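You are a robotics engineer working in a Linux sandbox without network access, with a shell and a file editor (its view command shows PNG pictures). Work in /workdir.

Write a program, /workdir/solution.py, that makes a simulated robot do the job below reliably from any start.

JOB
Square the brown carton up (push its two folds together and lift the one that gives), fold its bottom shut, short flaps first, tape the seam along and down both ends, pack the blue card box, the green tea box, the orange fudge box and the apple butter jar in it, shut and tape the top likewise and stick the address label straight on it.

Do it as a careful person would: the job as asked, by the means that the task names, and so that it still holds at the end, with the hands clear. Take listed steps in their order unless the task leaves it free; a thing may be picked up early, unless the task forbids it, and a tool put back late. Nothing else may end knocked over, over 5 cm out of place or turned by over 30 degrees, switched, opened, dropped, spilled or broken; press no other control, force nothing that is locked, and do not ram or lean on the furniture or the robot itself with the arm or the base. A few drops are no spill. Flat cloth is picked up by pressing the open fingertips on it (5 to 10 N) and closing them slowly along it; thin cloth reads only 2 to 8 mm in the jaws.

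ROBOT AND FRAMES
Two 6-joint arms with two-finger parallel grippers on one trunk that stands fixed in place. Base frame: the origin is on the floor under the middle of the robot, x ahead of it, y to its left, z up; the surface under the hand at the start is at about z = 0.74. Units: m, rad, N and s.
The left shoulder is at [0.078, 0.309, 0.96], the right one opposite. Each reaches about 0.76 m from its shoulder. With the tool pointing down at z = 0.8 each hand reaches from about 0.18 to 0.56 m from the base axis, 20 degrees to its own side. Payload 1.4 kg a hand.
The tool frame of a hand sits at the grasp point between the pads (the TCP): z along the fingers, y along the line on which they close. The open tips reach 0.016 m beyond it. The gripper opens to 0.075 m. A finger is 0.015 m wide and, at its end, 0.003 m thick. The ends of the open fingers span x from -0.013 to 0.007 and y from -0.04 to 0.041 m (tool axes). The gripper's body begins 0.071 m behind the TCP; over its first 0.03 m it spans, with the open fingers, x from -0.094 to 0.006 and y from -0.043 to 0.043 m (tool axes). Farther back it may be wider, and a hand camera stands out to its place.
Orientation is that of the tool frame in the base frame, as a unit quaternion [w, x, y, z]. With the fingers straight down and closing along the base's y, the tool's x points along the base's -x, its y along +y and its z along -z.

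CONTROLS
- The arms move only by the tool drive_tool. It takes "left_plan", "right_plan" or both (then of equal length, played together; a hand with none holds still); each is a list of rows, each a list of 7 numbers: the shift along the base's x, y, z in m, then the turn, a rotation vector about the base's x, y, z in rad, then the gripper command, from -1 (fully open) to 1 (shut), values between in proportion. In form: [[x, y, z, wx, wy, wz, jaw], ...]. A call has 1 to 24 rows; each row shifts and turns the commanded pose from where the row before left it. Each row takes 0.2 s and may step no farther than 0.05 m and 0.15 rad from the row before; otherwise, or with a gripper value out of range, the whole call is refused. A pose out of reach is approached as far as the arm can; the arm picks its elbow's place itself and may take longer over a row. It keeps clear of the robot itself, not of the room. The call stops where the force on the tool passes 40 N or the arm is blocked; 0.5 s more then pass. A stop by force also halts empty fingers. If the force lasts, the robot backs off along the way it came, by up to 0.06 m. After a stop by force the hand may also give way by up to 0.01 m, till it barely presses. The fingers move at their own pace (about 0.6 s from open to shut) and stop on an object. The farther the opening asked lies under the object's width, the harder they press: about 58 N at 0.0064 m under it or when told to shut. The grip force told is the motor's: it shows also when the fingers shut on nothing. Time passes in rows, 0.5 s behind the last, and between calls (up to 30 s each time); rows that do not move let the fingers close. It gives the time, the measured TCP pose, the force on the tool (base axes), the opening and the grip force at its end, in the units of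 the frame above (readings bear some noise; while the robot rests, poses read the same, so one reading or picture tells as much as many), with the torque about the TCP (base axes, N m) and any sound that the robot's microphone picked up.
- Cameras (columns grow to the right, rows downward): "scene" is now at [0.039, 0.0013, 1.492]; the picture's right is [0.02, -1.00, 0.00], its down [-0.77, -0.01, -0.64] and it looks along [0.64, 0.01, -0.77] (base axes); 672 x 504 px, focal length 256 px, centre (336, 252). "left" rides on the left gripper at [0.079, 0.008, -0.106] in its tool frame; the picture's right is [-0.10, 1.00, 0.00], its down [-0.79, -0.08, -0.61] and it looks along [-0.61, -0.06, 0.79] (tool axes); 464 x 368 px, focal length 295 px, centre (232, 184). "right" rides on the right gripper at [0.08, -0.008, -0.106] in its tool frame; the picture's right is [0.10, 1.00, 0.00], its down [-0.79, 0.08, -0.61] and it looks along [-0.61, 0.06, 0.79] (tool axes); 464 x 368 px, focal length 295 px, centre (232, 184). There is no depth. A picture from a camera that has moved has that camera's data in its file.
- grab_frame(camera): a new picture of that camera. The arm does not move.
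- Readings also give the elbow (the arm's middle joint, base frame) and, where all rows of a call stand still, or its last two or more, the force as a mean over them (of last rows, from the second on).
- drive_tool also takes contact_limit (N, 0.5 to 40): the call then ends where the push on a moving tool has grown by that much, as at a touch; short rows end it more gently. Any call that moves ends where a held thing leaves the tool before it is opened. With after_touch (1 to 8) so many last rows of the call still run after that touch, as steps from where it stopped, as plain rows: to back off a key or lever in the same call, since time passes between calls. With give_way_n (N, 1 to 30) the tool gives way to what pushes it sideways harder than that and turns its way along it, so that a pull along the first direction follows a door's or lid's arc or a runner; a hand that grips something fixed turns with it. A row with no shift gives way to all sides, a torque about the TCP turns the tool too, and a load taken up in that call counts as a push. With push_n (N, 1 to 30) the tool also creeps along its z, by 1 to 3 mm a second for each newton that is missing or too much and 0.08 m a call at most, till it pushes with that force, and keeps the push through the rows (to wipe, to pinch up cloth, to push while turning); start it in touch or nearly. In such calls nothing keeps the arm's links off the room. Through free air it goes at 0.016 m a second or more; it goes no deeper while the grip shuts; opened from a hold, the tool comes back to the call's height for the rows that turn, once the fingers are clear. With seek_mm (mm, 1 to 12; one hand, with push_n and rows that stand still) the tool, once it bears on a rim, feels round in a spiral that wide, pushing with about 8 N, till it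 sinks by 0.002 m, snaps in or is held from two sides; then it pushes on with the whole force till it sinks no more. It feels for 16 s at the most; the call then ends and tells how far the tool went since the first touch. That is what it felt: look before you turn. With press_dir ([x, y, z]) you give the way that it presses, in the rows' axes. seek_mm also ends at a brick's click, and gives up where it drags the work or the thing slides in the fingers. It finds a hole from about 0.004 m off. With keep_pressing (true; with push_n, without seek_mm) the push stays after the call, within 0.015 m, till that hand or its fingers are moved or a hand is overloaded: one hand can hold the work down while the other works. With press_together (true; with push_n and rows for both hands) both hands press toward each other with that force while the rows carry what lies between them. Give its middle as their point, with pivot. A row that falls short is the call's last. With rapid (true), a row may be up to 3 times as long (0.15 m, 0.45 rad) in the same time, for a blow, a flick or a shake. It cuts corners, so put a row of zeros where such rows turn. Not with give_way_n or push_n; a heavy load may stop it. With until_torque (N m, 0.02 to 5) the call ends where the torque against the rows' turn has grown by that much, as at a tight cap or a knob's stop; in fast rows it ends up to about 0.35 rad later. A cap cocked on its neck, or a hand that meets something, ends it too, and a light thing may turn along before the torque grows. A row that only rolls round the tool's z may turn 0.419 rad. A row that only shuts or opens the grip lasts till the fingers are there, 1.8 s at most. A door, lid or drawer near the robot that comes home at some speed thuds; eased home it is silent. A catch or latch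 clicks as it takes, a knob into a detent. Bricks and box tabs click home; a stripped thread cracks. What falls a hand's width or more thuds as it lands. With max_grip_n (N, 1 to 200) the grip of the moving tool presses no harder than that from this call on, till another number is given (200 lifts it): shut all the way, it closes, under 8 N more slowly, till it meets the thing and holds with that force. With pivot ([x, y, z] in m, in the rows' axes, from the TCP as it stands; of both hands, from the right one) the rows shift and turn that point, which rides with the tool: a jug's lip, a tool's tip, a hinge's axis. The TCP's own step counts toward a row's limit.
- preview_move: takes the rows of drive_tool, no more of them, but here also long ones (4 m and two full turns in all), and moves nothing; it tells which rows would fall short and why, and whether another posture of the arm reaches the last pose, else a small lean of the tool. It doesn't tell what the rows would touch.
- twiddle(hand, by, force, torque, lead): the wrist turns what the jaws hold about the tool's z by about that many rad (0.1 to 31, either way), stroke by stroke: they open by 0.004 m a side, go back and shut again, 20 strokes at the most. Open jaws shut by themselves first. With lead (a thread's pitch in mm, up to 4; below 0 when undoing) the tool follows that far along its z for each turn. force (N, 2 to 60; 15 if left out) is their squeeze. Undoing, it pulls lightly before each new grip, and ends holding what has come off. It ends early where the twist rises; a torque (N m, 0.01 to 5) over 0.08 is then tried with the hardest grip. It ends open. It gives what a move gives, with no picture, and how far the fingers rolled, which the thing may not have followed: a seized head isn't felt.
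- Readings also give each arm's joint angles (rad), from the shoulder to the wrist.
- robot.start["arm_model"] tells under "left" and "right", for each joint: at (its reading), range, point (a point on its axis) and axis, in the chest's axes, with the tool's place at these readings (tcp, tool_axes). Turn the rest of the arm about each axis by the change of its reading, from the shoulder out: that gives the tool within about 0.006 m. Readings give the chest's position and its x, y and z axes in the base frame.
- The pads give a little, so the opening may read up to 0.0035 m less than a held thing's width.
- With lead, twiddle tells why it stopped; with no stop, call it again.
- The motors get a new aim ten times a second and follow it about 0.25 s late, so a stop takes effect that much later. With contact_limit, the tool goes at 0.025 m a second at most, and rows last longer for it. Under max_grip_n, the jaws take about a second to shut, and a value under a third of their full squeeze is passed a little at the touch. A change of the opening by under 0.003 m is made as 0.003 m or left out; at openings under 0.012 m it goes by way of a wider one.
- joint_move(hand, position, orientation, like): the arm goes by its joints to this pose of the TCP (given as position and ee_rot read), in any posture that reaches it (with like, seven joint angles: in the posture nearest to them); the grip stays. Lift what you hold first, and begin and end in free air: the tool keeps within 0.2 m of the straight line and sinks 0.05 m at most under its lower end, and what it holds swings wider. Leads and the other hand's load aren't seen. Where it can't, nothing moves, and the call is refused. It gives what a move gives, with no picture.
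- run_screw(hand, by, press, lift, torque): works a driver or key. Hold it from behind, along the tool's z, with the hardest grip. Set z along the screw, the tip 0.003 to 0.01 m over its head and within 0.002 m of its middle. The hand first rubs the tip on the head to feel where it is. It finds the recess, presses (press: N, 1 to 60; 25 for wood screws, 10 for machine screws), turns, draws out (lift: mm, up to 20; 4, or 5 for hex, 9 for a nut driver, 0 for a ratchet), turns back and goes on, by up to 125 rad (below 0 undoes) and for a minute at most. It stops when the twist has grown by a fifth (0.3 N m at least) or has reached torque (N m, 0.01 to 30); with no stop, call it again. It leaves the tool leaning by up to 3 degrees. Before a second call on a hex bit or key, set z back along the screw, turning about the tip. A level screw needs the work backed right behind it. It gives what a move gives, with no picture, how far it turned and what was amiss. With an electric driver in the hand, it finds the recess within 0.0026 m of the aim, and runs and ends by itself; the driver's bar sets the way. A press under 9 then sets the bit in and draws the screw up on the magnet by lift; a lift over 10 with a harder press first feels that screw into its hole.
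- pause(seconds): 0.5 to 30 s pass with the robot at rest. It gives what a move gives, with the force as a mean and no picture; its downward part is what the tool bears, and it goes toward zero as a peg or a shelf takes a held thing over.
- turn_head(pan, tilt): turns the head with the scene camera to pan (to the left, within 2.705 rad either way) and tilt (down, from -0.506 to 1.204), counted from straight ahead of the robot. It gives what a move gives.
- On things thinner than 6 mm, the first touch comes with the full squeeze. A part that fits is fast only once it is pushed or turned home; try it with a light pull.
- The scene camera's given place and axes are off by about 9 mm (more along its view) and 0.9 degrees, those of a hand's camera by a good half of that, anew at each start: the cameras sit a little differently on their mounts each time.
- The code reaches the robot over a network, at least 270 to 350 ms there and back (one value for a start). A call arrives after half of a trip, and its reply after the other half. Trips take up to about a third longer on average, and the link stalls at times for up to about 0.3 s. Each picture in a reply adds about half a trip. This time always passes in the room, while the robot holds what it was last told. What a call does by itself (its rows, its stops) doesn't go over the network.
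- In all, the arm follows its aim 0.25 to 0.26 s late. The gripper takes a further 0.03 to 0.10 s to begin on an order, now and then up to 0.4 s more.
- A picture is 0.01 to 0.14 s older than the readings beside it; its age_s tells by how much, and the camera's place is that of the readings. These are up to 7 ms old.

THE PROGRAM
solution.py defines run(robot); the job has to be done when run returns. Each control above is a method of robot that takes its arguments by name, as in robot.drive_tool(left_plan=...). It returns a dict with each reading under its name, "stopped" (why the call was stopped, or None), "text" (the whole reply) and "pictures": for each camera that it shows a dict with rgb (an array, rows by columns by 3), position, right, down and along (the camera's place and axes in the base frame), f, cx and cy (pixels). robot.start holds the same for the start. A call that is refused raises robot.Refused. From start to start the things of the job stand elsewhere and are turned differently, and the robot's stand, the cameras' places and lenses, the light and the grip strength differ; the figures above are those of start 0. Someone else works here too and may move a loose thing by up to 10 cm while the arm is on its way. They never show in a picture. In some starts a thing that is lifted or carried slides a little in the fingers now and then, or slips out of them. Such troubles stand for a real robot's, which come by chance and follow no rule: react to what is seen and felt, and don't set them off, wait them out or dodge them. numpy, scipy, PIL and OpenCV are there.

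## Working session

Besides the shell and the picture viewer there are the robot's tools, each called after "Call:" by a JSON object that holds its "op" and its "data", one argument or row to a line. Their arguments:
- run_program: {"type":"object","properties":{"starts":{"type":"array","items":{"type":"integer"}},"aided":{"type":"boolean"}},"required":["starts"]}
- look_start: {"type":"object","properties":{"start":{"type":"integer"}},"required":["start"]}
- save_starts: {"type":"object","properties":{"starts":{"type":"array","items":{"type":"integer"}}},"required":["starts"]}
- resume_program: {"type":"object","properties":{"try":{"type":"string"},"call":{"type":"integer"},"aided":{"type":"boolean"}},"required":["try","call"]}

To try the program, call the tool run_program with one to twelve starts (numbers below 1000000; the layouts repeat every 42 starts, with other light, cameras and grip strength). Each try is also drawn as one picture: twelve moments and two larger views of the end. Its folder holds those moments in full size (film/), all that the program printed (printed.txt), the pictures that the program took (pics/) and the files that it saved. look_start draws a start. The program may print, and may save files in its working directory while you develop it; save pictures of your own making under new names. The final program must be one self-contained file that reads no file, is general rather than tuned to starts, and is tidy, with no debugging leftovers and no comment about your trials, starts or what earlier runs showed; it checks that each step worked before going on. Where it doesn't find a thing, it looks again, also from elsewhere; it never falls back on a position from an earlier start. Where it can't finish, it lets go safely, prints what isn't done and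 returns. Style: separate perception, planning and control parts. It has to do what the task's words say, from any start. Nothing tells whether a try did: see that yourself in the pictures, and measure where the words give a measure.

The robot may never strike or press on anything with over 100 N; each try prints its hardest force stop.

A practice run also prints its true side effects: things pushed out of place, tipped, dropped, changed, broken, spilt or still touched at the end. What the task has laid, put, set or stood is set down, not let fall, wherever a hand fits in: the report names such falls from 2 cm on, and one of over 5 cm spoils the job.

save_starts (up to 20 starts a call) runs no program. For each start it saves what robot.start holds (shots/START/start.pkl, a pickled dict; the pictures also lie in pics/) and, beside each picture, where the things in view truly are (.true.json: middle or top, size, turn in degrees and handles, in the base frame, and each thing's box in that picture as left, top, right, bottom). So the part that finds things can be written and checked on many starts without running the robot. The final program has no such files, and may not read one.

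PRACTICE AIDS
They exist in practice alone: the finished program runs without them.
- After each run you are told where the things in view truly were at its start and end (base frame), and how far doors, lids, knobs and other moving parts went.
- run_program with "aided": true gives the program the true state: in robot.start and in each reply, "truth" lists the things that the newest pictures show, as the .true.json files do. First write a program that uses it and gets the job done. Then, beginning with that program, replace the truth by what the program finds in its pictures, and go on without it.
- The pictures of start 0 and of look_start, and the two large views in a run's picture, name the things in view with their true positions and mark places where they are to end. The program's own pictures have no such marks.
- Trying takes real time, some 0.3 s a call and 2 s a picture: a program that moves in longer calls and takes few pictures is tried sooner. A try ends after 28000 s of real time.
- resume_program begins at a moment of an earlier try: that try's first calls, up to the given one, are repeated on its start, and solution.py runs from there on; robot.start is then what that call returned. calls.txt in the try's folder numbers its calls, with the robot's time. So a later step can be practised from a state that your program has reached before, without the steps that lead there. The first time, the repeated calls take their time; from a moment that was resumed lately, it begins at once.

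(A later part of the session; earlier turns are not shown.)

View /workdir/runs/109_start96/film.png

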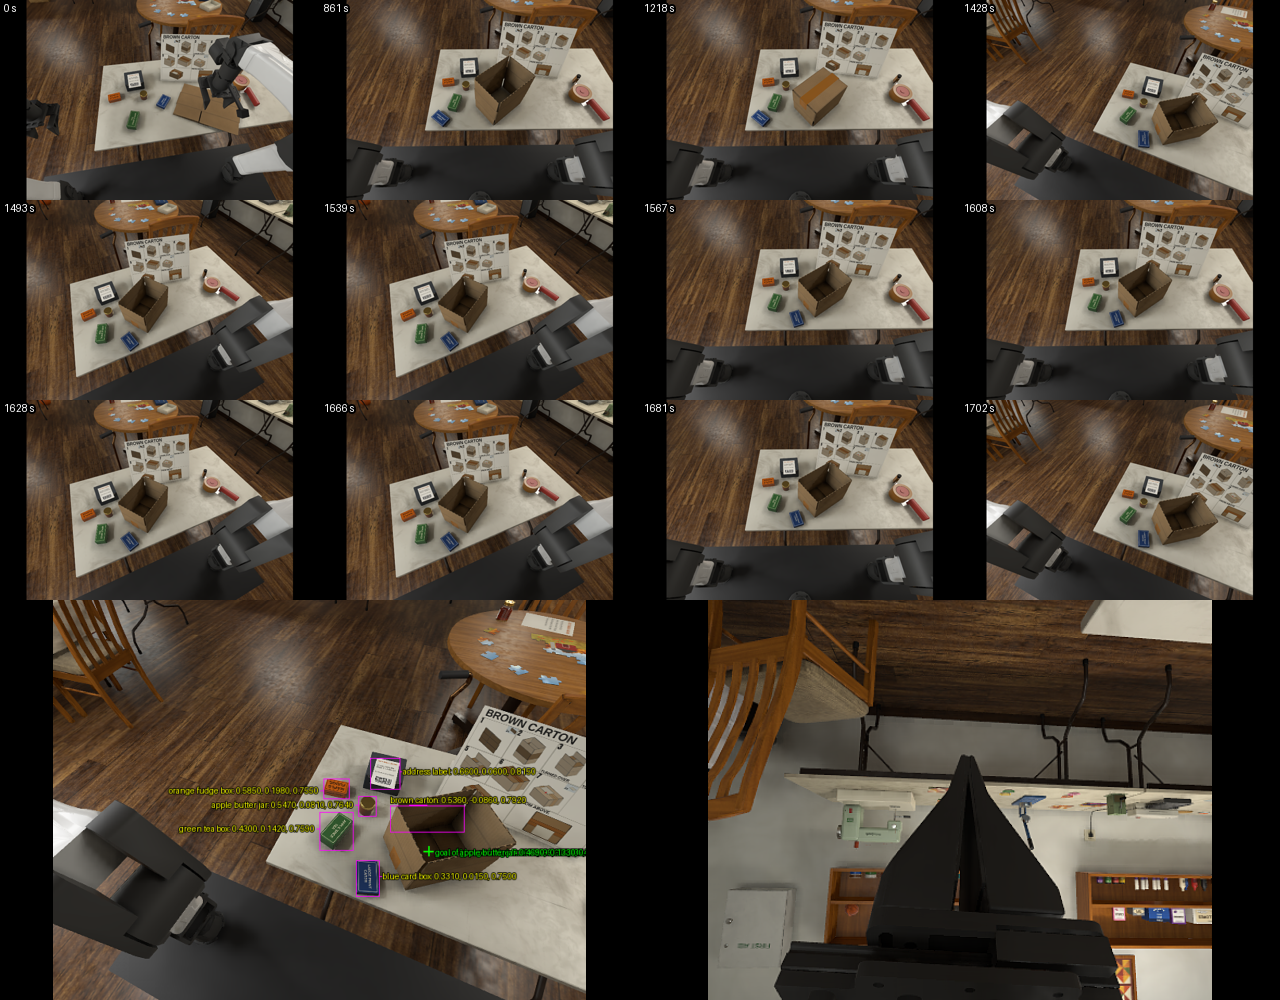

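```bash
cd /workdir && cat src/hook.py | head -75; cat t_obj.py; cat trc.py; ls runs | tail -40 | tr '\n' ' '; ls runs/*/log.pkl | tr '\n' ' '
```

```text
import pickle,base64,zlib,time,io,traceback
np.set_printoptions(precision=1,suppress=True,linewidth=200)
CHECK=None; STOP=None; ORACLE=True; TRIES=1; TILT=''; PEEK=''; FINE=''; FIX=''
class Dev:
    def __init__(s,robot):
        s.robot=robot; s.start=robot.start; s.Refused=robot.Refused; s.n=CHECK[1] if CHECK else 0; s.log=[]; s.calls=[]; s.last=dict(robot.start); s.truth={}; s.note=''; s.checks={}; s.job=None
    def __getattr__(s,name):
        def f(**k):
            r=getattr(s.robot,name)(**k); s.n+=1; s.last.update(r)
            if 'out of reach' in r.get('text',''): print([l[:400] for l in r['text'].split('\n') if 'reach' in l])
            if r.get('truth'): s.truth={t['name']:t for t in r['truth']}
            s.calls.append((s.n,name,{a:b for a,b in r.items() if a not in('pictures','truth','text')},s.note))
            if name=='grab_frame':
                d={a:b for a,b in s.last.items() if a not in('pictures','arm_model','text')}; p=dict(r['pictures'][k['camera']])
                p['rgb']=cv2.imencode('.png',p['rgb'])[1]; d.update(pic=p,camera=k['camera'],n=s.n,note=s.note)
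                if s.job: d['state']=dumps(dict(scene=s.job.eye.scene,unknowns=s.job.eye.calibration.unknowns,errors=[a.errors for a in ARMS],key=s.job.driver.key))
                s.log.append(d)
            return r
        return f
    def save(s):
        pickle.dump(s.log,open('log.pkl','wb')); pickle.dump(s.calls,open('calls.pkl','wb')); pickle.dump(s.checks,open('checks.pkl','wb'))
def dumps(obj):
    class P(pickle.Pickler):
        def persistent_id(s,o):
            if isinstance(o,Arm): return o.name.upper()
            if isinstance(o,Dev): return 'ROBOT'
            if isinstance(o,type) and globals().get(o.__name__) is o and o.__module__==Arm.__module__: return o.__name__
    f=io.BytesIO(); P(f).dump(obj); return zlib.compress(f.getvalue())
def loads(blob):
    class U(pickle.Unpickler):
        def persistent_load(s,k): return globals()[k]
    return U(io.BytesIO(zlib.decompress(blob))).load()
def true_carton(T,like):
    sides=['back','right','front','left'] if like.tail_shut else ['front','right','back','left']; lead,tail=('top','bottom') if like.tail_shut else ('bottom','top')
    now=lambda k:T.get('brown carton '+k,{}).get('now'); ch={}
    if now('left wall') is not None: sh=now('left wall')
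    elif now('back wall') is not None: sh=180-now('back wall')
    elif now('right wall') is not None: sh=now('right wall')
    else: sh=like.shear if not like.tail_shut else 90
    ch['shear']=180-sh if like.tail_shut else sh
    for k,s in zip(('near','right','far','left'),sides):
        if now(f'{s} {lead} flap') is not None: ch[k]=now(f'{s} {lead} flap')
    best=None
    for standing in(False,True):
        c=replace(like,standing=standing,**ch); o=replace(c,x=0,y=0,yaw=0); P=o.panels(); A=[];B=[]
        for i,s in enumerate(sides):
            hinge=P[4+i,:2].mean(0); wall=P[i]; ax=wall[3]-wall[0]; ax=ax/length(ax); top=wall[2:].mean(0)
            for k,p in((f'{s} {lead} flap',hinge),(f'{s} {tail} flap',top-ax*(.101-.004*(i%2))),(f'{s} wall',top-ax*.0505)):
                t=T.get('brown carton '+k)
                if t: A.append(p); B.append(t['pivot'] if 'flap' in k else t['centre'])
        w=P[sides.index('front')]; ax=(w[3]-w[0])/length(w[3]-w[0]); mid=w[2:].mean(0)-ax*.0505; u=(w[1]-w[0])/length(w[1]-w[0]); I=T.get('brown carton inside')
        if 'brown carton' in T: A.append(mid); B.append(T['brown carton']['centre'])
        if len(A)<4 and I:
            p=mid+.0817*np.cross(ax,u)+.045*ax*(-1 if like.tail_shut else 1); yaw=like.yaw+wrapped(I['yaw']+90-like.yaw,180)
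            for k in(-.1,.1): A.append(p+V(0,k,0)); B.append(I['top']+Rz(yaw)@V(0,k,0))
        elif len(A)==1:
            yaw=like.yaw+wrapped(T['brown carton']['yaw']+90-like.yaw,180); A=[mid+V(0,k,0) for k in(-.1,.1)]; B=[B[0]+Rz(yaw)@V(0,k,0) for k in(-.1,.1)]
        if len(A)<2: return None,9
        A,B=np.array(A),np.array(B); r=least_squares(lambda q:(Frame.level(*q,0).place(A)-B).ravel(),[like.x,like.y,like.yaw],x_scale=[1,1,300]); e=np.abs(r.fun).max()
        if best is None or e<best[1]: best=replace(c,x=r.x[0],y=r.x[1],yaw=r.x[2]),e
        if standing and len(A)>3:
            R=Rotation.align_vectors(B-B.mean(0),A-A.mean(0))[0].as_matrix(); foot=B.mean(0)+R@(V(-.083,0,TABLE_Z)-A.mean(0)); global TILT
            TILT='ypr %d,%d,%d'%tuple(Rotation.from_matrix(R).as_euler('ZYX',degrees=True))+' foot %d,%d,%d'%tuple((foot-TABLE_Z*UP)*1000)
    return best
def true_thing(T,like):
    if isinstance(like,Good) and like.name in T: t=T[like.name]; return replace(like,x=t['centre'][0],y=t['centre'][1],yaw=0 if isinstance(like,Jar) else t['yaw'])
    if isinstance(like,Gun) and 'red tape gun' in T: t=T['red tape gun']; c=V(*t['centre'])+Rz(t['yaw'])@V(.1405,-.0495,0); return Gun(c[0],c[1],t['yaw'])
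    if isinstance(like,Feeder) and 'address label' in T: t=T['address label']; c=V(*t['centre'])+Rz(t['yaw']+90)@V(.026,0,0); return Feeder(c[0],c[1],t['yaw']+90)
def brief(c): return '%.0f %.0f %.0f'%(c.x*1000,c.y*1000,c.yaw)+(' %s s%.0f [%.0f %.0f %.0f %.0f]'%('up' if c.standing else 'ly',c.shear,c.near,c.right,c.far,c.left) if isinstance(c,Carton) else '')
def diff(a,b): return 'none' if a is None else '%.0f,%.0f,%.0f'%((a.x-b.x)*1000,(a.y-b.y)*1000,wrapped(a.yaw-b.yaw,180))
"""t_obj.py RUN START NAME lo hi : truth of a thing at each logged picture, and the hands per call"""
import core as c, dv, numpy as np, pickle, sys
from core import *
run,s,name,lo,hi=sys.argv[1],int(sys.argv[2]),sys.argv[3],*map(int,sys.argv[4:6]); arms=[a for a in ARMS if len(sys.argv)<7 or a.name[0] in sys.argv[6]]
for st,L in dv.logs(run,s): pass
P={e['n']:e for e in L}
dv.view_of(L[-1])
for k in pickle.load(open(f'runs/{run}_start{s}/calls.pkl','rb')):
    if not lo<=k[0]<=hi: continue
    if k[1]=='grab_frame':
        e=P.get(k[0]); t=[t for n,t in (e['T'].items() if e else []) if n.startswith(name)]
        print(k[0],'pic',e and e['camera'],*['%d,%d,%d y%d t%d'%(*(V(*t['centre'])*1000),t['yaw'],t['tilt']) for t in t[:1]]); continue
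    o=[]
    for a in arms:
        q=dv.joints(k[2],a); F=Frame(*a.chain(q)[:2])
        o+=[a.name[0],'%d,%d,%d'%tuple(F.place(TIP)*1000),'z%d,%d,%d'%tuple(F.axes[:,2]*100),'y%d,%d,%d'%tuple(F.axes[:,1]*100),'g%.1f'%(k[2][a.name+'_finger_gap']*1000),'f%.0f'%k[2].get(a.name+'_finger_force',-1)]
    print(k[0],k[1][:5],*o,k[2].get('heard') or '',(k[2].get('stopped') or '')[:40])
"""trc.py RUN START lo hi : tips in the carton's frame (as last known) per call"""
import core as c, dv, numpy as np, pickle, sys
from core import *
run,s,lo,hi=sys.argv[1],*map(int,sys.argv[2:5]); arms=[a for a in ARMS if len(sys.argv)<6 or a.name[0] in sys.argv[5]]
for st,L in dv.logs(run,s): pass
for k in pickle.load(open(f'runs/{run}_start{s}/calls.pkl','rb')):
    if not lo<=k[0]<=hi: continue
    if k[1]=='grab_frame': print(k[0],'pic'); continue
    e=[e for e in L if e['n']<k[0] and 'state' in e][-1:] or L[:1]
    v,S=dv.view_of(e[-1]); F=S.carton.rim if S.carton.standing else S.carton.frame; o=[]
    for a in arms:
        q=dv.joints(k[2],a); P=Frame(*a.chain(q)[:2]); R=F.axes.T@P.axes; tip=F.local(P.place(TIP))
        o+=[a.name[0],'%d,%d,%d'%tuple(tip*1000),'z%d,%d,%d'%tuple(R[:,2]*100),'g%.0f'%(k[2][a.name+'_finger_gap']*1000),'F%d,%d,%d'%tuple(F.axes.T@k[2][a.name+'_force'])]
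    print(k[0],*o,k[2].get('heard') or '',(k[2].get('stopped') or '')[:60])
099_start0 100_start66 100_start67 100_start68 100_start69 100_start70 100_start71 100_start72 100_start73 100_start74 100_start75 100_start76 100_start77 105_start48 106_start78 106_start79 106_start80 106_start81 106_start82 106_start83 106_start84 106_start85 106_start86 106_start87 106_start88 106_start89 107_start81 108_start81 109_start100 109_start101 109_start90 109_start91 109_start92 109_start93 109_start94 109_start95 109_start96 109_start97 109_start98 109_start99 runs/006_start11/log.pkl runs/007_start11/log.pkl runs/008_start11/log.pkl runs/009_start11/log.pkl runs/010_start11/log.pkl runs/011_start11/log.pkl runs/012_start11/log.pkl runs/013_start11/log.pkl runs/014_start11/log.pkl runs/015_start11/log.pkl runs/016_start11/log.pkl runs/017_start11/log.pkl runs/018_start11/log.pkl runs/019_start11/log.pkl runs/020_start11/log.pkl runs/021_start11/log.pkl runs/022_start11/log.pkl runs/023_start11/log.pkl runs/024_start19/log.pkl runs/025_start19/log.pkl runs/026_start19/log.pkl runs/027_start19/log.pkl runs/028_start19/log.pkl runs/029_start19/log.pkl runs/030_start19/log.pkl runs/031_start19/log.pkl runs/032_start19/log.pkl runs/033_start19/log.pkl runs/034_start19/log.pkl runs/035_start19/log.pkl runs/036_start19/log.pkl runs/037_start19/log.pkl runs/038_start19/log.pkl runs/039_start19/log.pkl runs/040_start19/log.pkl runs/041_start19/log.pkl runs/042_start19/log.pkl runs/043_start19/log.pkl runs/044_start19/log.pkl runs/045_start19/log.pkl runs/046_start19/log.pkl runs/047_start19/log.pkl runs/048_start19/log.pkl runs/049_start19/log.pkl runs/050_start19/log.pkl runs/051_start19/log.pkl runs/052_start19/log.pkl runs/053_start19/log.pkl runs/054_start10/log.pkl runs/054_start12/log.pkl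 runs/054_start17/log.pkl runs/054_start21/log.pkl runs/054_start22/log.pkl runs/054_start27/log.pkl runs/054_start29/log.pkl runs/054_start32/log.pkl runs/054_start36/log.pkl runs/054_start41/log.pkl runs/054_start6/log.pkl runs/054_start7/log.pkl runs/055_start17/log.pkl runs/055_start22/log.pkl runs/055_start36/log.pkl runs/055_start6/log.pkl runs/056_start12/log.pkl runs/056_start17/log.pkl runs/056_start22/log.pkl runs/056_start29/log.pkl runs/056_start32/log.pkl runs/056_start36/log.pkl runs/058_start19/log.pkl runs/059_start19/log.pkl runs/060_start19/log.pkl runs/061_start19/log.pkl runs/062_start19/log.pkl runs/063_start19/log.pkl runs/064_start19/log.pkl runs/065_start19/log.pkl runs/067_start19/log.pkl runs/068_start19/log.pkl runs/069_start19/log.pkl runs/070_start19/log.pkl runs/071_start19/log.pkl runs/072_start19/log.pkl runs/073_start19/log.pkl runs/074_start19/log.pkl runs/075_start19/log.pkl runs/076_start19/log.pkl runs/077_start19/log.pkl runs/079_start19/log.pkl runs/083_start19/log.pkl runs/084_start19/log.pkl runs/085_start19/log.pkl runs/086_start19/log.pkl runs/087_start19/log.pkl runs/088_start19/log.pkl runs/089_start19/log.pkl runs/090_start1/log.pkl runs/090_start2/log.pkl runs/090_start3/log.pkl runs/090_start4/log.pkl runs/091_start2/log.pkl runs/092_start3/log.pkl runs/093_start42/log.pkl runs/093_start44/log.pkl runs/093_start46/log.pkl runs/093_start47/log.pkl runs/093_start49/log.pkl runs/093_start50/log.pkl runs/093_start51/log.pkl runs/093_start54/log.pkl runs/093_start56/log.pkl runs/093_start57/log.pkl runs/095_start46/log.pkl runs/095_start49/log.pkl runs/095_start50/log.pkl runs/095_start57/log.pkl runs/098_start45/log.pkl runs/098_start49/log.pkl runs/098_start50/log.pkl runs/098_start58/log.pkl runs/098_start59/log.pkl runs/098_start60/log.pkl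 runs/098_start61/log.pkl runs/098_start63/log.pkl runs/098_start64/log.pkl runs/100_start66/log.pkl runs/100_start73/log.pkl runs/100_start75/log.pkl runs/106_start78/log.pkl runs/107_start81/log.pkl runs/108_start81/log.pkl runs/109_start90/log.pkl runs/109_start97/log.pkl 
```

```bash
cd /workdir && sed -n 104,190p src/30_things.py; grep -n "def thing_evidence" -A95 src/40_perception.py; cat dv.py
```

```text
@dataclass(frozen=True)
class Good(Thing):
    """A box that is to be packed; it is taken across its width."""
    name: str
    size: tuple
    tint: tuple                         # log of red over green and of green over blue
    tolerance: tuple                    # spread in hue and least share of the tint's strength

    SPINS, LEAST_DEPTH = (0, 180), 0    # from which sides, and how far down at least, it can be taken

    @property
    def width(self):
        return self.size[1]

    def boxes(self):
        long, wide, high = self.size
        return [self.frame.box((-long / 2, -wide / 2, 0), (long / 2, wide / 2, high))]

    def turns(self, step):
        """Angles by which it is worth turning."""
        return np.arange(-90, 91, step)

    def rolled(self):
        long, wide, high = self.size
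        return replace(self, size=(long, high, wide))

    def fallen(self):
        return self


class Jar(Good):
    SPINS = range(0, 360, 30)

    def turns(self, step):
        return V(0, -45, 45)

    def hulls(self):
        """Only the lid."""
        long, _, high = self.size
        return [self.frame.place(disc(long / 2, high - 0.011, high))]

    def fallen(self):
        return FallenJar(**vars(self))


class FallenJar(Good):
    """The jar when it may lie any way round. It is as wide as it is high, and is handled like a cube."""
    SPINS, LEAST_DEPTH = range(0, 360, 90), 0.03

    def hulls(self):
        across = disc(self.width / 2, -self.width / 2, self.width / 2)
        return [self.frame.child(self.width / 2 * UP, Ry(90)).place(across)]


GOODS = [Good(0, 0, 0, 'blue card box', (0.09, 0.058, 0.02), (-0.33, -0.55), (0.5, 0.3)),
         Good(0, 0, 0, 'green tea box', (0.1, 0.052, 0.038), (-0.42, 0.46), (0.5, 0.22)),
         Good(0, 0, 0, 'orange fudge box', (0.075, 0.048, 0.03), (0.62, 0.8), (0.4, 0.5)),
         Jar(0, 0, 0, 'apple butter jar', (0.048, 0.048, 0.048), (0.17, 0.63), (0.27, 0.4))]


@dataclass(frozen=True)
class Gun(Thing):
    """The tape gun on its side; its frame lies under the roller, with x from handle to roller."""
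    name, width = 'tape gun', 0.022     # as its handle reads in the jaws
    ROLL = V(-0.105, 0.06, 0)
    MIDDLE = 0.029                      # height of the tape's and the handle's middle
    WEIGHT, CENTRE = 4.5, V(-0.155, 0.05, MIDDLE)

    def recentred(self, yaw):
        """The gun as if it had turned from the given yaw about its middle, not about the roller."""
        x, y, _ = (Rz(yaw) - Rz(self.yaw)) @ self.CENTRE
        return replace(self, x=self.x + x, y=self.y + y)

    def handle(self):
        return self.frame.box((-0.292, 0.02, 0.013), (-0.165, 0.045, 0.045))

    def boxes(self):
        return [self.handle(), self.frame.box((-0.12, -0.013, 0), (0.013, 0.035, 0.056)),
                *[self.frame.child(self.ROLL, Rz(yaw)).box((-0.054, -0.03, 0), (0.054, 0.03, 0.058))
                  for yaw in (0, 60, 120)]]

    def hulls(self):
        """Only the red parts: handle and hub."""
        return [self.handle().corners(), self.frame.place(self.ROLL + disc(0.038, 0.056))]

225:def thing_evidence(view, scene, thing):
226-    """What speaks for a good, the feeder or the gun; the standing carton may hide part of it."""
227-    carton = scene.carton
228-    covered = view.mask(carton.hulls() if carton and carton.standing else [], 2)
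229-    if isinstance(thing, FallenJar):
230-        alike = convex(view.brown() * (view.mask(scene.table.hulls(), -2) & ~covered))
231-    elif isinstance(thing, Good):
232-        alike = filled(view.tinted(thing.tint, *thing.tolerance))
233-    else:
234-        alike = view.dark() if isinstance(thing, Feeder) else filled(view.red())
235-    return np.where(covered, 0, 2 * alike - 1)
236-
237-
238-def guesses_at(thing, place):
239-    """Ways in which a thing can lie so that a patch of its colour is at the place."""
240-    if isinstance(thing, Good):
241-        yaws, offsets = [0] if isinstance(thing, Jar) else range(0, 180, 15), [NIL]
242-    elif isinstance(thing, Feeder):
243-        yaws, offsets = range(-75, 76, 15), [V(x, y, 0) for x in (-0.015, 0, 0.015) for y in (-0.015, 0, 0.015)]
244-    else:
245-        yaws, offsets = range(-90, 91, 15), [Gun.ROLL, Gun(0, 0, 0).handle().origin * (1, 1, 0)]
246-    return [replace(thing, x=x, y=y, yaw=yaw) for yaw in yaws for offset in offsets
247-            for x, y, _ in [place - Rz(yaw) @ offset]]
248-
249-
250-def find_thing(view, scene, thing):
251-    """The best fit of a good, the feeder or the gun at the free places that have its colour, the nearer the better."""
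252-    evidence, printed = thing_evidence(view, scene, thing), view.mask(scene.leaflet.hulls())
253-    taken = [box for other in (scene.gun, *scene.goods.values()) if other and other.name != thing.name
254-             for box in other.boxes()]
255-
256-    def is_free(place):
257-        return (scene.table.inset(place) > 0 and not printed[view.pixels(place)]
258-                and all(box.distance(V(*place[:2], TABLE_Z + 0.015)) > 0.01 for box in taken))
259-    height = 0.8 * thing.points()[:, 2].max() + 0.2 * TABLE_Z
260-    found = []
261-    for place in list(filter(is_free, view.blobs((evidence + 1) / 2, height, 4e-4)))[:4]:
262-        guesses = guesses_at(thing, place)
263-        best = Fit(view, evidence, guesses).refine(guesses, PLACE)
264-        inside, around = Fit(view, evidence, [best]).quality(best)
265-        if is_free(best.points().mean(0)) and inside - 2 * around > (0.05 if isinstance(thing, Feeder) else 0.2):
266-            found.append((inside - 2 * around - min(best.apart(thing), 0.2), best))
267-    return max(found, key=lambda pair: pair[0], default=(0, None))[1]
268-
269-
270-def carton_evidence(view, scene):
271-    """Brown speaks for the carton only in front of what is pale, since floors and goods can be brown too."""
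272-    evidence = 2 * view.brown() - 1
273-    others = [box.corners() for thing in scene.things(scene.leaflet, scene.carton) for box in thing.boxes()]
274-    sure = (view.mask(scene.table.hulls() + scene.leaflet.hulls(), -1)
275-            & ~view.mask(others, 1, scene.brown_print))
276-    return np.where(sure, evidence, np.minimum(evidence, 0))
277-
278-
279-def fit_carton(view, evidence, shape, free):
280-    """The carton in one shape, near its place or else anywhere, and the merit of that fit."""
281-    anywhere = [replace(shape, x=x, y=y, yaw=yaw) for x in np.arange(0.25, 0.62, 0.04)
282-                for y in np.arange(-0.4, 0.12, 0.04) for yaw in range(-40, 61, 20)]
283-    for guesses in ([shape], anywhere):
284-        carton = Fit(view, evidence, guesses, 0.12).refine(guesses, dict(x=0.02, y=0.02, yaw=10), rounds=3)
285-        fit = Fit(view, evidence, [carton])
286-        carton = fit.refine([carton], {**PLACE, **free})
287-        inside, around = fit.quality(carton)
288-        if inside > 0.3 and around < 0.08:
289-            return carton, fit.score(carton)
290-    return None, 0
291-
292-
293-def find_carton(view, scene, shapes, free):
294-    """The best fit in any of the shapes. An open box lies or stands in one outline; lying, it is dark in front."""
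295-    def merit(fit):
296-        carton, score = fit
297-        if carton and carton.tail_shut and not carton.standing:
298-            opening, whole = view.mask([carton.mouth()]), view.mask(carton.hulls())
299-            score *= 1.32 - 0.4 * view.light[opening].mean() / view.light[whole].mean()
300-        return score
301-    evidence = carton_evidence(view, scene)
302-    return max((fit_carton(view, evidence, shape, free) for shape in shapes), key=merit)[0]
303-
304-
305-def has_moved(view, scene, thing, most=0.014):
306-    """Whether what can be seen of a thing speaks against its being where it was."""
307-    evidence = carton_evidence(view, scene) if isinstance(thing, Carton) else thing_evidence(view, scene, thing)
308-    glare = view.tone.max(2) > 1.15
309-    fit = Fit(view, np.where(glare, np.maximum(evidence, 0), evidence), [thing])
310-    area = cv2.countNonZero(fit.outline(thing)) / fit.zoom ** 2
311-    refit = fit.refine([thing], PLACE, stiffness=0.004 * area, rounds=3)
312-    return fit.quality(thing)[0] < -0.15 or length(refit.points() - thing.points()).max() > most
313-
314-
315-def find_held_gun(view, before, gun):
316-    """How the gun sits in the hand, from what has changed since a view without it."""
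317-    change = ramp(length(view.tint - before.tint) + 0.6 * np.abs(view.light - before.light), 0.15, 0.4)
318-    fit = Fit(view, np.where(before.hidden, 0, 2 * change - 1), [gun])
319-    gun = fit.refine([gun], dict(slid=0.005, tipped=3), stiffness=3)
320-    return gun if fit.quality(gun)[0] > 0.2 else None
import pickle,glob,cv2,numpy as np
def logs(run,start='*'):
    for d in sorted(glob.glob(f'/workdir/runs/{run}_start{start}'),key=lambda d:int(d.split('start')[1])):
        try: L=pickle.load(open(d+'/log.pkl','rb'))
        except FileNotFoundError: continue
        for e in L: e['pic']['rgb']=cv2.imdecode(e['pic']['rgb'],1); e['T']={t['name']:t for t in e.get('truth') or []}
        import core as c; W={}
        for e in L: w=W.setdefault(e['camera'],[]); w.append(c.table_colour(c.Camera.of(e['pic']),e['pic']['rgb']) if len(w)<12 else w[len(w)%12]); e['white']=np.median(w,0)
        yield int(d.split('start')[1]),L
def mont(ims,c,name='a'):
    ims=list(ims)
    while len(ims)%c: ims.append(ims[0]*0)
    cv2.imwrite(f'/workdir/v/{name}.png',np.vstack([np.hstack(ims[i:i+c]) for i in range(0,len(ims),c)])[...,::-1])
def pose(e,a):
    from core import Frame,V,Rotation
    w,x,y,z=e[a.name+'_ee_rot']; return Frame(V(*e[a.name+'_position']),Rotation.from_quat([x,y,z,w]).as_matrix())
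def joints(e,a): return np.array(e[a.name+'_joint angles'])[[0,1,3,4,5,6]]
np.set_printoptions(precision=1,suppress=True,linewidth=200)
def view_of(e):
    """the view and state that the program had at a logged picture"""
    import core as c
    c.ROBOT=None; S=c.loads(e['state']); cam=c.Camera.of(e['pic']); C=c.Calibration(); C.unknowns=S['unknowns']
    for a,x in zip(c.ARMS,S['errors']): a.errors=x
    if e['camera']=='scene':
        v=c.View(C.camera(cam),e['pic']['rgb'],e['white']); v.hidden|=v.mask([c.PLATFORM.corners()],2)
        for a in c.ARMS: v.hide(*a.balls(joints(e,a),e[a.name+'_finger_gap']))
    else:
        a=c.LEFT if e['camera']=='left' else c.RIGHT; read=pose(e,a); true=c.Frame(*a.chain(joints(e,a))[:2])
        v=c.View(c.replace(cam,origin=true.place(read.local(cam.origin)),axes=true.axes@read.axes.T@cam.axes),e['pic']['rgb'],e['white'])
        x,r=a.balls(joints(e,a),e[a.name+'_finger_gap']); v.hide(x[:len(c.HAND)-5],r[:len(c.HAND)-5]-.004)
    return v,S['scene']
def overlay(v,rgb,things,z=2,dim=True):
    im=cv2.resize(rgb,None,fx=z,fy=z,interpolation=cv2.INTER_CUBIC)
    if dim: m=cv2.resize(np.uint8(v.hidden),None,fx=z,fy=z)>0; im[m]=im[m]//2+np.uint8([0,0,60])
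    for t,col in things:
        for h in (t.hulls() if t else []): cv2.polylines(im,[cv2.convexHull(np.int32((v.project(h)+.5)*z*16-8))],True,col,1,cv2.LINE_AA,4)
    return im
def check(run,step):
    """the job as it stood at a checkpoint"""
    import core as c
    c.ROBOT=None; c.DevJob=type('DevJob',(c.Job,),{}); c.DevEye=type('DevEye',(c.Eye,),{})
    C=pickle.load(open(sorted(glob.glob('/workdir/runs/%s*'%run))[-1]+'/checks.pkl','rb')); k,=[k for k in C if k.startswith(step)]
    job,err=c.loads(C[k][1])
    for a,x in zip(c.ARMS,err): a.errors=x
    return job
```

```bash
cd /workdir && cat > t_call.py <<'E'
"""t_call.py RUN START lo hi [l|r]: hands per call without log.pkl"""
import core as c, dv, numpy as np, pickle, sys
from core import *
run,s,lo,hi=sys.argv[1],*map(int,sys.argv[2:5]); arms=[a for a in ARMS if len(sys.argv)<6 or a.name[0] in sys.argv[5]]
c.ROBOT=None; c.DevJob=type('DevJob',(Job,),{}); c.DevEye=type('DevEye',(Eye,),{})
ch=pickle.load(open(f'runs/{run}_start{s}/checks.pkl','rb')); job,errors=loads([v for v in ch.values() if v[0]<=lo][-1][1])
for a,e in zip(ARMS,errors): a.errors=e
if job.scene: print({g.name[:4]:(type(g).__name__,g.size,brief(g)) for g in job.scene.goods.values()},brief(job.scene.carton))
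for k in pickle.load(open(f'runs/{run}_start{s}/calls.pkl','rb')):
    if not lo<=k[0]<=hi: continue
    if k[1]=='grab_frame': print(k[0],'pic'); continue
    o=[]
    for a in arms:
        q=dv.joints(k[2],a); F=Frame(*a.chain(q)[:2])
        o+=[a.name[0],'%d,%d,%d'%tuple(F.place(TIP)*1000),'z%d,%d,%d'%tuple(F.axes[:,2]*100),'y%d,%d,%d'%tuple(F.axes[:,1]*100),'g%.1f'%(k[2][a.name+'_finger_gap']*1000),'f%.0f'%k[2].get(a.name+'_finger_force',-1)]
    print(k[0],k[1][:5],*o,k[2].get('heard') or '',(k[2].get('stopped') or '')[:40])
E
python t_call.py 109 96 648 680 | cut -c1-250
```

```text
{'blue': ('Good', (0.09, 0.058, 0.02), '336 217 52'), 'gree': ('Good', (0.1, 0.052, 0.038), '430 141 165'), 'oran': ('Good', (0.075, 0.048, 0.03), '585 198 99'), 'appl': ('Jar', (0.048, 0.048, 0.048), '545 80 20')} 469 -135 35 up s90 [0 0 0 0]
648 pic
649 pic
650 drive l 329,432,897 z22,22,-94 y61,72,31 g74.8 f0 r 69,-605,1050 z5,-67,-73 y99,5,2 g0.0 f45  
651 drive l 334,214,815 z16,19,-96 y79,-61,0 g74.8 f0 r 69,-605,1050 z5,-67,-73 y99,5,2 g0.0 f44  
652 pic
653 drive l 335,214,780 z16,19,-96 y78,-61,0 g74.8 f0 r 69,-605,1050 z5,-67,-73 y99,5,2 g0.0 f45  
654 drive l 335,216,744 z16,20,-96 y78,-61,0 g74.8 f0 r 69,-605,1050 z5,-67,-73 y99,5,2 g0.0 f45  
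655 drive l 334,218,742 z15,20,-96 y78,-61,0 g57.8 f12 r 69,-605,1050 z5,-67,-73 y99,5,2 g0.0 f45  
656 drive l 334,218,742 z15,20,-96 y78,-61,0 g57.8 f12 r 69,-605,1050 z5,-67,-73 y99,5,2 g0.0 f44  
657 drive l 333,219,809 z15,20,-96 y78,-61,0 g57.8 f12 r 69,-605,1050 z5,-67,-73 y99,5,2 g0.0 f44  
658 drive l 327,61,811 z23,9,-96 y37,-92,0 g57.8 f12 r 69,-605,1050 z5,-67,-73 y99,5,2 g0.0 f44  
659 drive l 327,61,781 z23,9,-96 y37,-92,0 g57.8 f12 r 69,-605,1050 z5,-67,-73 y99,5,2 g0.0 f45  
660 drive l 328,60,746 z23,8,-96 y37,-92,0 g57.8 f11 r 69,-605,1050 z5,-67,-73 y99,5,2 g0.0 f44  
661 drive l 327,61,743 z23,9,-96 y37,-92,0 g57.8 f12 r 69,-605,1050 z5,-67,-73 y99,5,2 g0.0 f45  
662 drive l 328,60,743 z23,9,-96 y37,-92,0 g57.8 f11 r 69,-605,1050 z5,-67,-73 y99,5,2 g0.0 f45  
663 drive l 328,60,743 z23,8,-96 y37,-92,0 g74.8 f0 r 69,-605,1050 z5,-67,-73 y99,5,2 g0.0 f45  
664 drive l 330,60,809 z23,9,-96 y37,-92,0 g74.8 f0 r 69,-605,1050 z5,-67,-73 y99,5,2 g0.0 f45  
665 drive l 356,456,933 z30,24,-91 y43,82,36 g0.0 f32 r 69,-605,1050 z5,-67,-73 y99,5,2 g0.0 f44  
666 drive l 77,588,1038 z1,62,-77 y-99,5,2 g0.0 f32 r 69,-605,1050 z5,-67,-73 y99,5,2 g0.0 f44  
667 pic
668 drive l 77,588,1038 z1,62,-77 y-99,5,2 g0.0 f32 r 327,11,1001 z-7,42,-90 y-30,85,42 g75.1 f0  
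669 drive l 77,587,1038 z1,62,-77 y-99,5,2 g0.0 f32 r 332,63,814 z0,0,-99 y-38,92,0 g75.1 f0  
670 pic
671 drive l 77,587,1038 z1,62,-77 y-99,5,2 g0.0 f32 r 331,61,783 z0,0,-99 y-37,92,0 g75.1 f0  
672 drive l 77,587,1038 z1,62,-77 y-99,5,2 g0.0 f33 r 330,60,759 z0,0,-99 y-37,92,0 g75.1 f0  
673 drive l 77,587,1038 z1,62,-77 y-99,5,2 g0.0 f33 r 328,61,758 z0,0,-99 y-37,92,0 g75.1 f0  
674 drive l 77,587,1038 z1,62,-77 y-99,5,2 g0.0 f32 r 330,60,758 z0,0,-99 y-37,92,0 g75.1 f0  
675 drive l 77,587,1038 z1,62,-77 y-99,5,2 g0.0 f32 r 328,61,758 z0,0,-99 y-37,92,0 g75.1 f0  
676 drive l 77,587,1038 z1,62,-77 y-99,5,2 g0.0 f32 r 329,61,758 z0,0,-99 y-37,92,0 g75.1 f0  
677 drive l 77,587,1038 z1,62,-77 y-99,5,2 g0.0 f32 r 329,61,758 z0,0,-99 y-37,92,0 g75.1 f0  
678 drive l 77,587,1038 z1,62,-77 y-99,5,2 g0.0 f32 r 333,50,757 z1,-4,-99 y-38,92,-4 g22.4 f8  
679 drive l 77,587,1038 z1,62,-77 y-99,5,2 g0.0 f33 r 333,50,757 z1,-4,-99 y-38,92,-4 g22.4 f8  
680 drive l 77,587,1038 z1,62,-77 y-99,5,2 g0.0 f32 r 332,50,760 z2,-3,-99 y-38,92,-4 g0.0 f31  
```

```bash
cd /workdir && python t_call.py 109 94 505 513 l | cut -c1-250; grep -B4 -A3 "not in the jaws" runs/109_start94/log.txt | cut -c1-100;  python t_call.py 109 101 648 657 r | cut -c1-250; grep -B4 -A3 "not in the jaws" runs/109_start101/log.txt| cut -c1-100; python t_call.py 109 98 495 510 r | cut -c1-250;  grep -B4 -A3 "not in the jaws" runs/109_start98/log.txt| cut -c1-100
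```

```text
{'blue': ('Good', (0.09, 0.058, 0.02), '572 179 -15'), 'gree': ('Good', (0.1, 0.052, 0.038), '350 180 148'), 'oran': ('Good', (0.075, 0.048, 0.03), '477 112 138'), 'appl': ('Jar', (0.048, 0.048, 0.048), '329 38 2')} 465 -129 35 up s90 [0 0 0 0]
505 pic
506 drive l 349,180,791 z22,-13,-96 y51,85,0 g74.5 f0  
507 drive l 350,180,774 z22,-13,-96 y51,85,0 g74.5 f0  
508 drive l 350,179,773 z21,-14,-96 y51,85,-1 g74.5 f0  
509 drive l 350,179,773 z21,-14,-96 y51,85,-1 g74.5 f0  
510 drive l 351,179,773 z22,-14,-96 y51,85,-1 g74.5 f0  
511 drive l 351,178,773 z22,-15,-96 y51,85,-1 g74.5 f0  
512 drive l 351,178,773 z22,-15,-96 y52,85,-1 g74.5 f0  
513 drive l 341,155,773 z18,-23,-95 y52,84,-11 g5.8 f11  
 C 458 -129 10 ly s90 [0 0 0 0]  ~ -1,3,-0 
 C 469 -131 34 up s90 [0 0 0 0]  ~ -3,2,1 
# pack the blue card box 500 966s
 C 469 -131 34 up s90 [0 0 0 0]  ~ -3,2,1 
Trying to pack the blue card box: the green tea box is not in the jaws as it should be.
 C 469 -131 34 up s90 [0 0 0 0]  ~ -3,2,1 
Trying to pack the blue card box: stopped in row 4 (right hand): the held thing left the tool; the c
 C 469 -131 34 up s90 [0 0 0 0]  ~ -3,2,1 
{'appl': ('Jar', (0.048, 0.048, 0.048), '516 248 16')} 443 -92 35 up s90 [0 0 0 0]
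648 drive r 61,-600,1049 z5,-66,-74 y99,12,-4 g0.0 f39  
649 pic
650 drive r 466,-429,1140 z75,-25,-60 y-17,80,-56 g72.2 f0  
651 drive r 458,64,1120 z60,47,-64 y-61,-24,-75 g72.2 f0  
652 drive r 298,105,845 z0,0,-99 y-36,-92,0 g72.2 f0  
653 pic
654 drive r 298,105,810 z0,0,-99 y-36,-92,0 g72.2 f0  
655 drive r 297,106,774 z0,0,-99 y-36,-92,0 g72.2 f0  
656 drive r 297,104,772 z0,0,-99 y-36,-92,0 g72.2 f0  
657 drive r 295,104,770 z0,0,-99 y-37,-92,1 g0.9 f0  
# pack the apple butter jar 629 1256s
 C 440 -95 35 up s90 [0 0 0 0]  ~ -3,-0,0 
 ~ apple -5,-3,-5
 c 634 apple   5,3,5 
Trying to pack the apple butter jar: the apple butter jar is not in the jaws as it should be.
 C 440 -95 35 up s90 [0 0 0 0]  ~ -3,-0,0 
# fold the top shut 707 1428s
 C 440 -95 35 up s90 [0 0 0 0]  ~ -3,-0,0 
{'gree': ('Good', (0.1, 0.052, 0.038), '359 160 45'), 'oran': ('Good', (0.075, 0.048, 0.03), '485 127 96'), 'appl': ('Jar', (0.048, 0.048, 0.048), '579 146 9')} 486 -130 39 up s90 [0 0 0 0]
495 drive r 308,82,763 z0,0,-99 y-24,97,0 g75.2 f0  
496 drive r 309,81,761 z0,0,-99 y-24,96,0 g51.2 f11  
497 drive r 308,82,761 z0,0,-99 y-24,96,0 g51.2 f11  
498 drive r 307,80,828 z0,-1,-99 y-24,96,-1 g51.2 f11  
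499 drive r 414,30,985 z21,16,-96 y42,87,24 g34.8 f0 thud stopped in row 7 (right hand): the held 
500 drive r 414,30,986 z21,16,-96 y42,87,24 g19.2 f0  
501 drive r 414,30,986 z21,16,-96 y42,87,24 g0.0 f22  
502 drive r 357,30,1008 z19,16,-96 y42,87,23 g0.0 f22  
503 drive r 91,-583,1033 z6,-58,-80 y99,3,5 g0.0 f22  
504 pic
505 pic
506 drive r 92,-583,1033 z6,-58,-80 y99,3,5 g0.0 f22  
507 pic
508 drive r 92,-583,1033 z6,-58,-80 y99,3,5 g0.0 f22  
509 drive r 92,-583,1033 z6,-58,-80 y99,3,5 g0.0 f22  
510 drive r 92,-583,1033 z6,-58,-80 y99,3,5 g0.0 f22  
 C 486 -127 38 up s90 [0 0 0 0]  ~ -1,-2,1 
Trying to pack the green tea box: stopped in row 7 (right hand): the held thing left the tool; the c
 C 486 -127 38 up s90 [0 0 0 0]  ~ -1,-2,1 
 ~ green 4,0,-5
Trying to pack the green tea box: the green tea box is not in the jaws as it should be.
 C 486 -127 38 up s90 [0 0 0 0]  ~ -1,-2,1 
# pack the orange fudge box 555 1134s
 C 484 -129 38 up s90 [0 0 0 0]  ~ -2,-2,1 
```

```bash
cd /workdir && cat src/70_control.py
```

```text
# ======================================================================================
# Control
# ======================================================================================

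class Driver:
    """Moves the arms along paths. A push is made by aiming beyond the place with the soft joints."""

    def __init__(self, robot):
        self.robot = robot
        self.reading = dict(robot.start)
        self.heard = Counter()
        self.aim = {arm: self.read_pose(arm) for arm in ARMS}       # what the robot has last been told
        self.key = {arm: Path(arm, self.where(arm), self.pose(arm).axes, self.gap(arm)) for arm in ARMS}
        self.bias, self.give = dict.fromkeys(ARMS, NIL), dict.fromkeys(ARMS, NIL)
        self.load = dict.fromkeys(ARMS)         # weight and its centre in the tool frame
        self.bracing = None                     # the arm that takes up the other's push, till the next move

    def joints(self, arm):
        return np.array(self.reading[f'{arm.name}_joint angles'])[[0, 1, 3, 4, 5, 6]]

    def pose(self, arm):
        return Frame(*arm.chain(self.joints(arm))[:2])

    def read_pose(self, arm):
        """The pose as the robot reckons it, in which its rows count."""
        w, x, y, z = self.reading[f'{arm.name}_ee_rot']
        return Frame(V(*self.reading[f'{arm.name}_position']), Rotation.from_quat([x, y, z, w]).as_matrix())

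    def gap(self, arm):
        return self.reading[f'{arm.name}_finger_gap']

    def is_parked(self, arm):
        return np.abs(self.joints(arm) - Arm.PARKED).max() < 0.15

    def where(self, arm, spot=TIP):
        return self.pose(arm).place(spot)

    def here(self, arm):
        """The hand's measured pose as a path of one key."""
        key, pose = self.key[arm], self.pose(arm)
        return replace(key, points=pose.place(key.spot), turns=pose.axes, pushes=NIL)

    def error(self, arm):
        """From where the hand's spot is to where it should be."""
        key = self.key[arm]
        return key.points[0] - self.where(arm, key.spot)

    def restart(self, arm):
        """Go on from where the hand is."""
        self.key[arm], self.bias[arm], self.give[arm] = self.here(arm), NIL, NIL

    def call(self, name, **arguments):
        try:
            reply = getattr(self.robot, name)(**arguments)
        except self.robot.Refused as refusal:
            raise Setback(f'{name} was refused: {refusal}') from None
        self.reading.update(reply)
        self.heard.update((reply.get('heard') or '').split(', '))
        return reply

    def pause(self, seconds):
        self.call('pause', seconds=seconds)

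    def command(self, paths, **options):
        """Send the keys of the paths, which are close together, as rows."""
        if self.bracing and all(path.arm is not self.bracing for path in paths):
            paths = [*paths, self.key[self.bracing][[0] * len(paths[0])]]
        courses, self.bracing = {}, None
        for path in paths:
            arm = path.arm
            joints = replace(path, pushes=path.pushes + self.bias[arm]).aims()[0]
            if self.load[arm]:
                weight, centre = self.load[arm]
                joints = joints + weight * arm.jacobian(path.joints()[0], centre)[..., 2] / Arm.STIFFNESS
            tcp, turns = arm.ideal(joints.clip(Arm.LOW + (0.02, 0.02, 0.4, 0.02, 0.1, 0.02), Arm.HIGH - 0.02))[:2]
            courses[arm] = (Path(arm, self.aim[arm].origin, self.aim[arm].axes, path.gaps[0], spot=NIL)
                            + Path(arm, tcp, turns, path.gaps, spot=NIL))
        counts = np.max([course.steps(0.048) for course in courses.values()], 0)
        courses = {arm: course[:1] + course.divided(counts) for arm, course in courses.items()}
        for first in range(0, counts.sum(), 24):
            plans = {}
            for arm, course in courses.items():
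                part = course[first:first + 25]
                plans[f'{arm.name}_plan'] = np.c_[np.diff(part.points, axis=0),
                                                  turn_between(part.turns[:-1], part.turns[1:]),
                                                  np.clip(1 - 2 * part.gaps[1:] / OPEN, -1, 1)].tolist()
            reply = self.call('drive_tool', **plans, **options)
            if reply['stopped']:
                for arm in ARMS:
                    self.aim[arm] = self.read_pose(arm)
                    self.restart(arm)
                raise Setback(reply['stopped'])
            short = re.findall(r'(\w+) hand out of reach.*?row (\d+).*?short by ([\d.]+) m and ([\d.]+) rad', reply['text'])
            for arm, course in courses.items():
                self.note_aim(arm, course[first:first + 25], short)
            if short:
                raise Shortfall(f'the {short[0][0]} arm fell short')
        for path in paths:
            self.key[path.arm] = path[-1:].shifted(-self.give[path.arm])

    def note_aim(self, arm, rows, short):
        """The robot's aim stays where the rows got to; a row that falls short is the last, and is gone only in part."""
        if short:
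            rows = rows[:int(short[0][1]) + 1]
            self.restart(arm)
        shift, turn = rows.points[-2] - rows.points[-1], turn_between(rows.turns[-1], rows.turns[-2])
        lacking = max([0, *(min(max(float(metres) / (length(shift) + 1e-3), float(angle) / (length(turn) + 0.05)), 1)
                            for name, _, metres, angle in short if name == arm.name)])
        self.aim[arm] = Frame(rows.points[-1] + lacking * shift, turn_of(lacking * turn) @ rows.turns[-1])

    def follow(self, *paths, step=0.02, every=200, steer=(), press=(), guard=None, until=None):
        """Go along the paths together, looking at the readings after every so many rows.

        Arms in steer are brought back to their paths. Arms in press are steered across their push
        and go along it as far as it takes to keep it up. A lag over guard is a setback, and the
        sound named in until ends the move.
        """
        courses = [self.key[path.arm] + path for path in paths]
        if any(course[1:].joints()[1].min() < -0.02 for course in courses):
            raise Setback('the move is out of reach')
        counts = np.max([course.steps(step) for course in courses], 0)
        courses = [course.divided(counts) for course in courses]
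        for first in range(0, counts.sum(), every):
            for course in courses:
                self.swing_bias(course.arm, course.pushes[first])
            self.command([course[first:first + every].shifted(self.give[course.arm]) for course in courses])
            for path in paths:
                if guard and length(self.error(path.arm)) > guard:
                    raise Setback(f'the {path.arm.name} hand met something')
                if path.arm in steer or path.arm in press:
                    self.correct(path.arm, path.arm in press)
            if until in self.heard:
                break

    def bear(self, path, guard=0.025, keep=0.6):
        """Push a stiff crease along a path, and wait where it lags. The other hand takes up the push.

        Of what had to be added to the push at one key, only a share is kept for the next.
        """
        arm, holder = path.arm, other(path.arm)
        course = self.key[arm] + path
        course = course.divided(course.steps(0.012))
        self.felt(holder)
        held = self.key[holder].shifted(-self.error(holder) * (1, 1, 0))
        share = 0.8 * (length(held.pushes[0]) > 1 or 0.001 < self.gap(holder) < 0.01)
        for key in (course[i:i + 1] for i in range(len(course))):
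            self.swing_bias(arm, key.pushes[0])
            self.bias[arm] = keep * self.bias[arm]
            for _ in range(4):
                back = share * (key.pushes + self.bias[arm]) * (1, 1, 0)
                self.command([key, replace(held, pushes=held.pushes - back)])
                self.bracing, self.key[holder], lag = holder, held, length(self.error(arm))
                self.correct(arm)
                self.correct(holder, pressing=True)
                self.give[holder] = NIL
                if lag < 0.009:
                    break
            if lag > guard:
                raise Setback(f'the {arm.name} hand met something')

    def swing_bias(self, arm, push):
        """What a push has lacked turns along with it."""
        before = self.key[arm].pushes[0]
        if min(length(before), length(push)) > 1 and before @ push > 0:
            self.bias[arm] = turn_of(np.cross(before, push) / length(before) / length(push)) @ self.bias[arm]

    def correct(self, arm, pressing=False):
        key, error = self.key[arm], self.error(arm)
        directions = np.eye(3)
        self.give[arm] = NIL
        if pressing and length(key.pushes[0]) > 1:
            normal, *across = np.linalg.svd(key.pushes)[2]
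            directions = np.array(across)
            self.bias[arm] = self.bias[arm] - normal * (self.bias[arm] @ normal)
            self.give[arm] = -normal * np.clip(error @ normal, -0.025, 0.025)
        jacobian = arm.jacobian(self.joints(arm), key.spot) @ directions.T
        softness = jacobian.T @ (jacobian / Arm.STIFFNESS[:, None])
        bias = self.bias[arm] + 0.6 * np.linalg.solve(softness, directions @ error) @ directions
        self.bias[arm] = bias * min(1, (4 if pressing else 7) / max(length(bias), 1e-9))

    def felt(self, arm):
        """How far off its path a pressing hand has met the surface; it goes on from there."""
        give, self.give[arm] = self.give[arm], NIL
        self.key[arm] = self.key[arm].shifted(give)
        return give

    def settle(self, *arms, within=0.0015, tries=5):
        """Work off what friction leaves between free hands and their places."""
        for _ in range(tries):
            off = [arm for arm in arms if length(self.error(arm)) > within]
            if not off:
                break
            for arm in off:
                self.correct(arm)
            self.command([self.key[arm] for arm in off])

    def relax(self, *arms):
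        """Stop pushing and stay where the hands are."""
        for arm in arms:
            self.bias[arm] = self.give[arm] = NIL
            self.key[arm] = replace(self.here(arm), pushes=self.key[arm].pushes)
        self.follow(*[self.here(arm) for arm in arms])

    def unload(self, arm):
        self.load[arm], self.key[arm] = None, replace(self.key[arm], held=None)

    def grip(self, arm, gap, force=200):
        """Move the fingers alone and tell the opening that they come to."""
        self.key[arm] = replace(self.key[arm], gaps=gap)
        jaw = float(np.clip(1 - 2 * gap / OPEN, -1, 1))
        self.call('drive_tool', **{f'{arm.name}_plan': [[0] * 6 + [jaw]]}, max_grip_n=force)
        return self.gap(arm)

    def travel(self, path, room):
        """Go through free air to the first key of a path."""
        arm, goal = path.arm, replace(path[:1], pushes=NIL)
        room = room.solid().beside(self.here(other(arm)))
        gap = max(goal.gaps[0], self.gap(arm)) if goal.held is None else self.gap(arm)
        postures = [self.joints(arm), *room.route(arm, self.joints(arm), goal.joints()[0][0], gap, goal.held)]
        stride = 0.11 if goal.held is None else 0.07
        joints = np.concatenate([[*np.linspace(a, b, int(np.abs(b - a).max() / stride) + 2)[1:], b]
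                                 for a, b in zip(postures, postures[1:])])
        tcp, turns = arm.chain(joints)[:2]
        clear = np.r_[room.clearance(arm, joints[:-1], gap) > 0.025, True]
        gaps = np.where(clear.cumsum() > 0, goal.gaps[0], self.key[arm].gaps[0])    # the jaws wait till they are clear
        self.bias[arm] = self.give[arm] = NIL
        self.command([replace(goal, points=tcp + turns @ goal.spot, turns=turns, gaps=gaps)])
        pose, aim = self.read_pose(arm), self.aim[arm]
        off, skew = pose.origin - aim.origin, turn_between(aim.axes, pose.axes)
        if goal.held is None and length(off) < 0.04:
            share = 0.9 if length(off) > 0.008 or length(skew) > 0.06 else 0.3
            self.aim[arm] = Frame(aim.origin + share * off, turn_of(share * skew) @ aim.axes)
```

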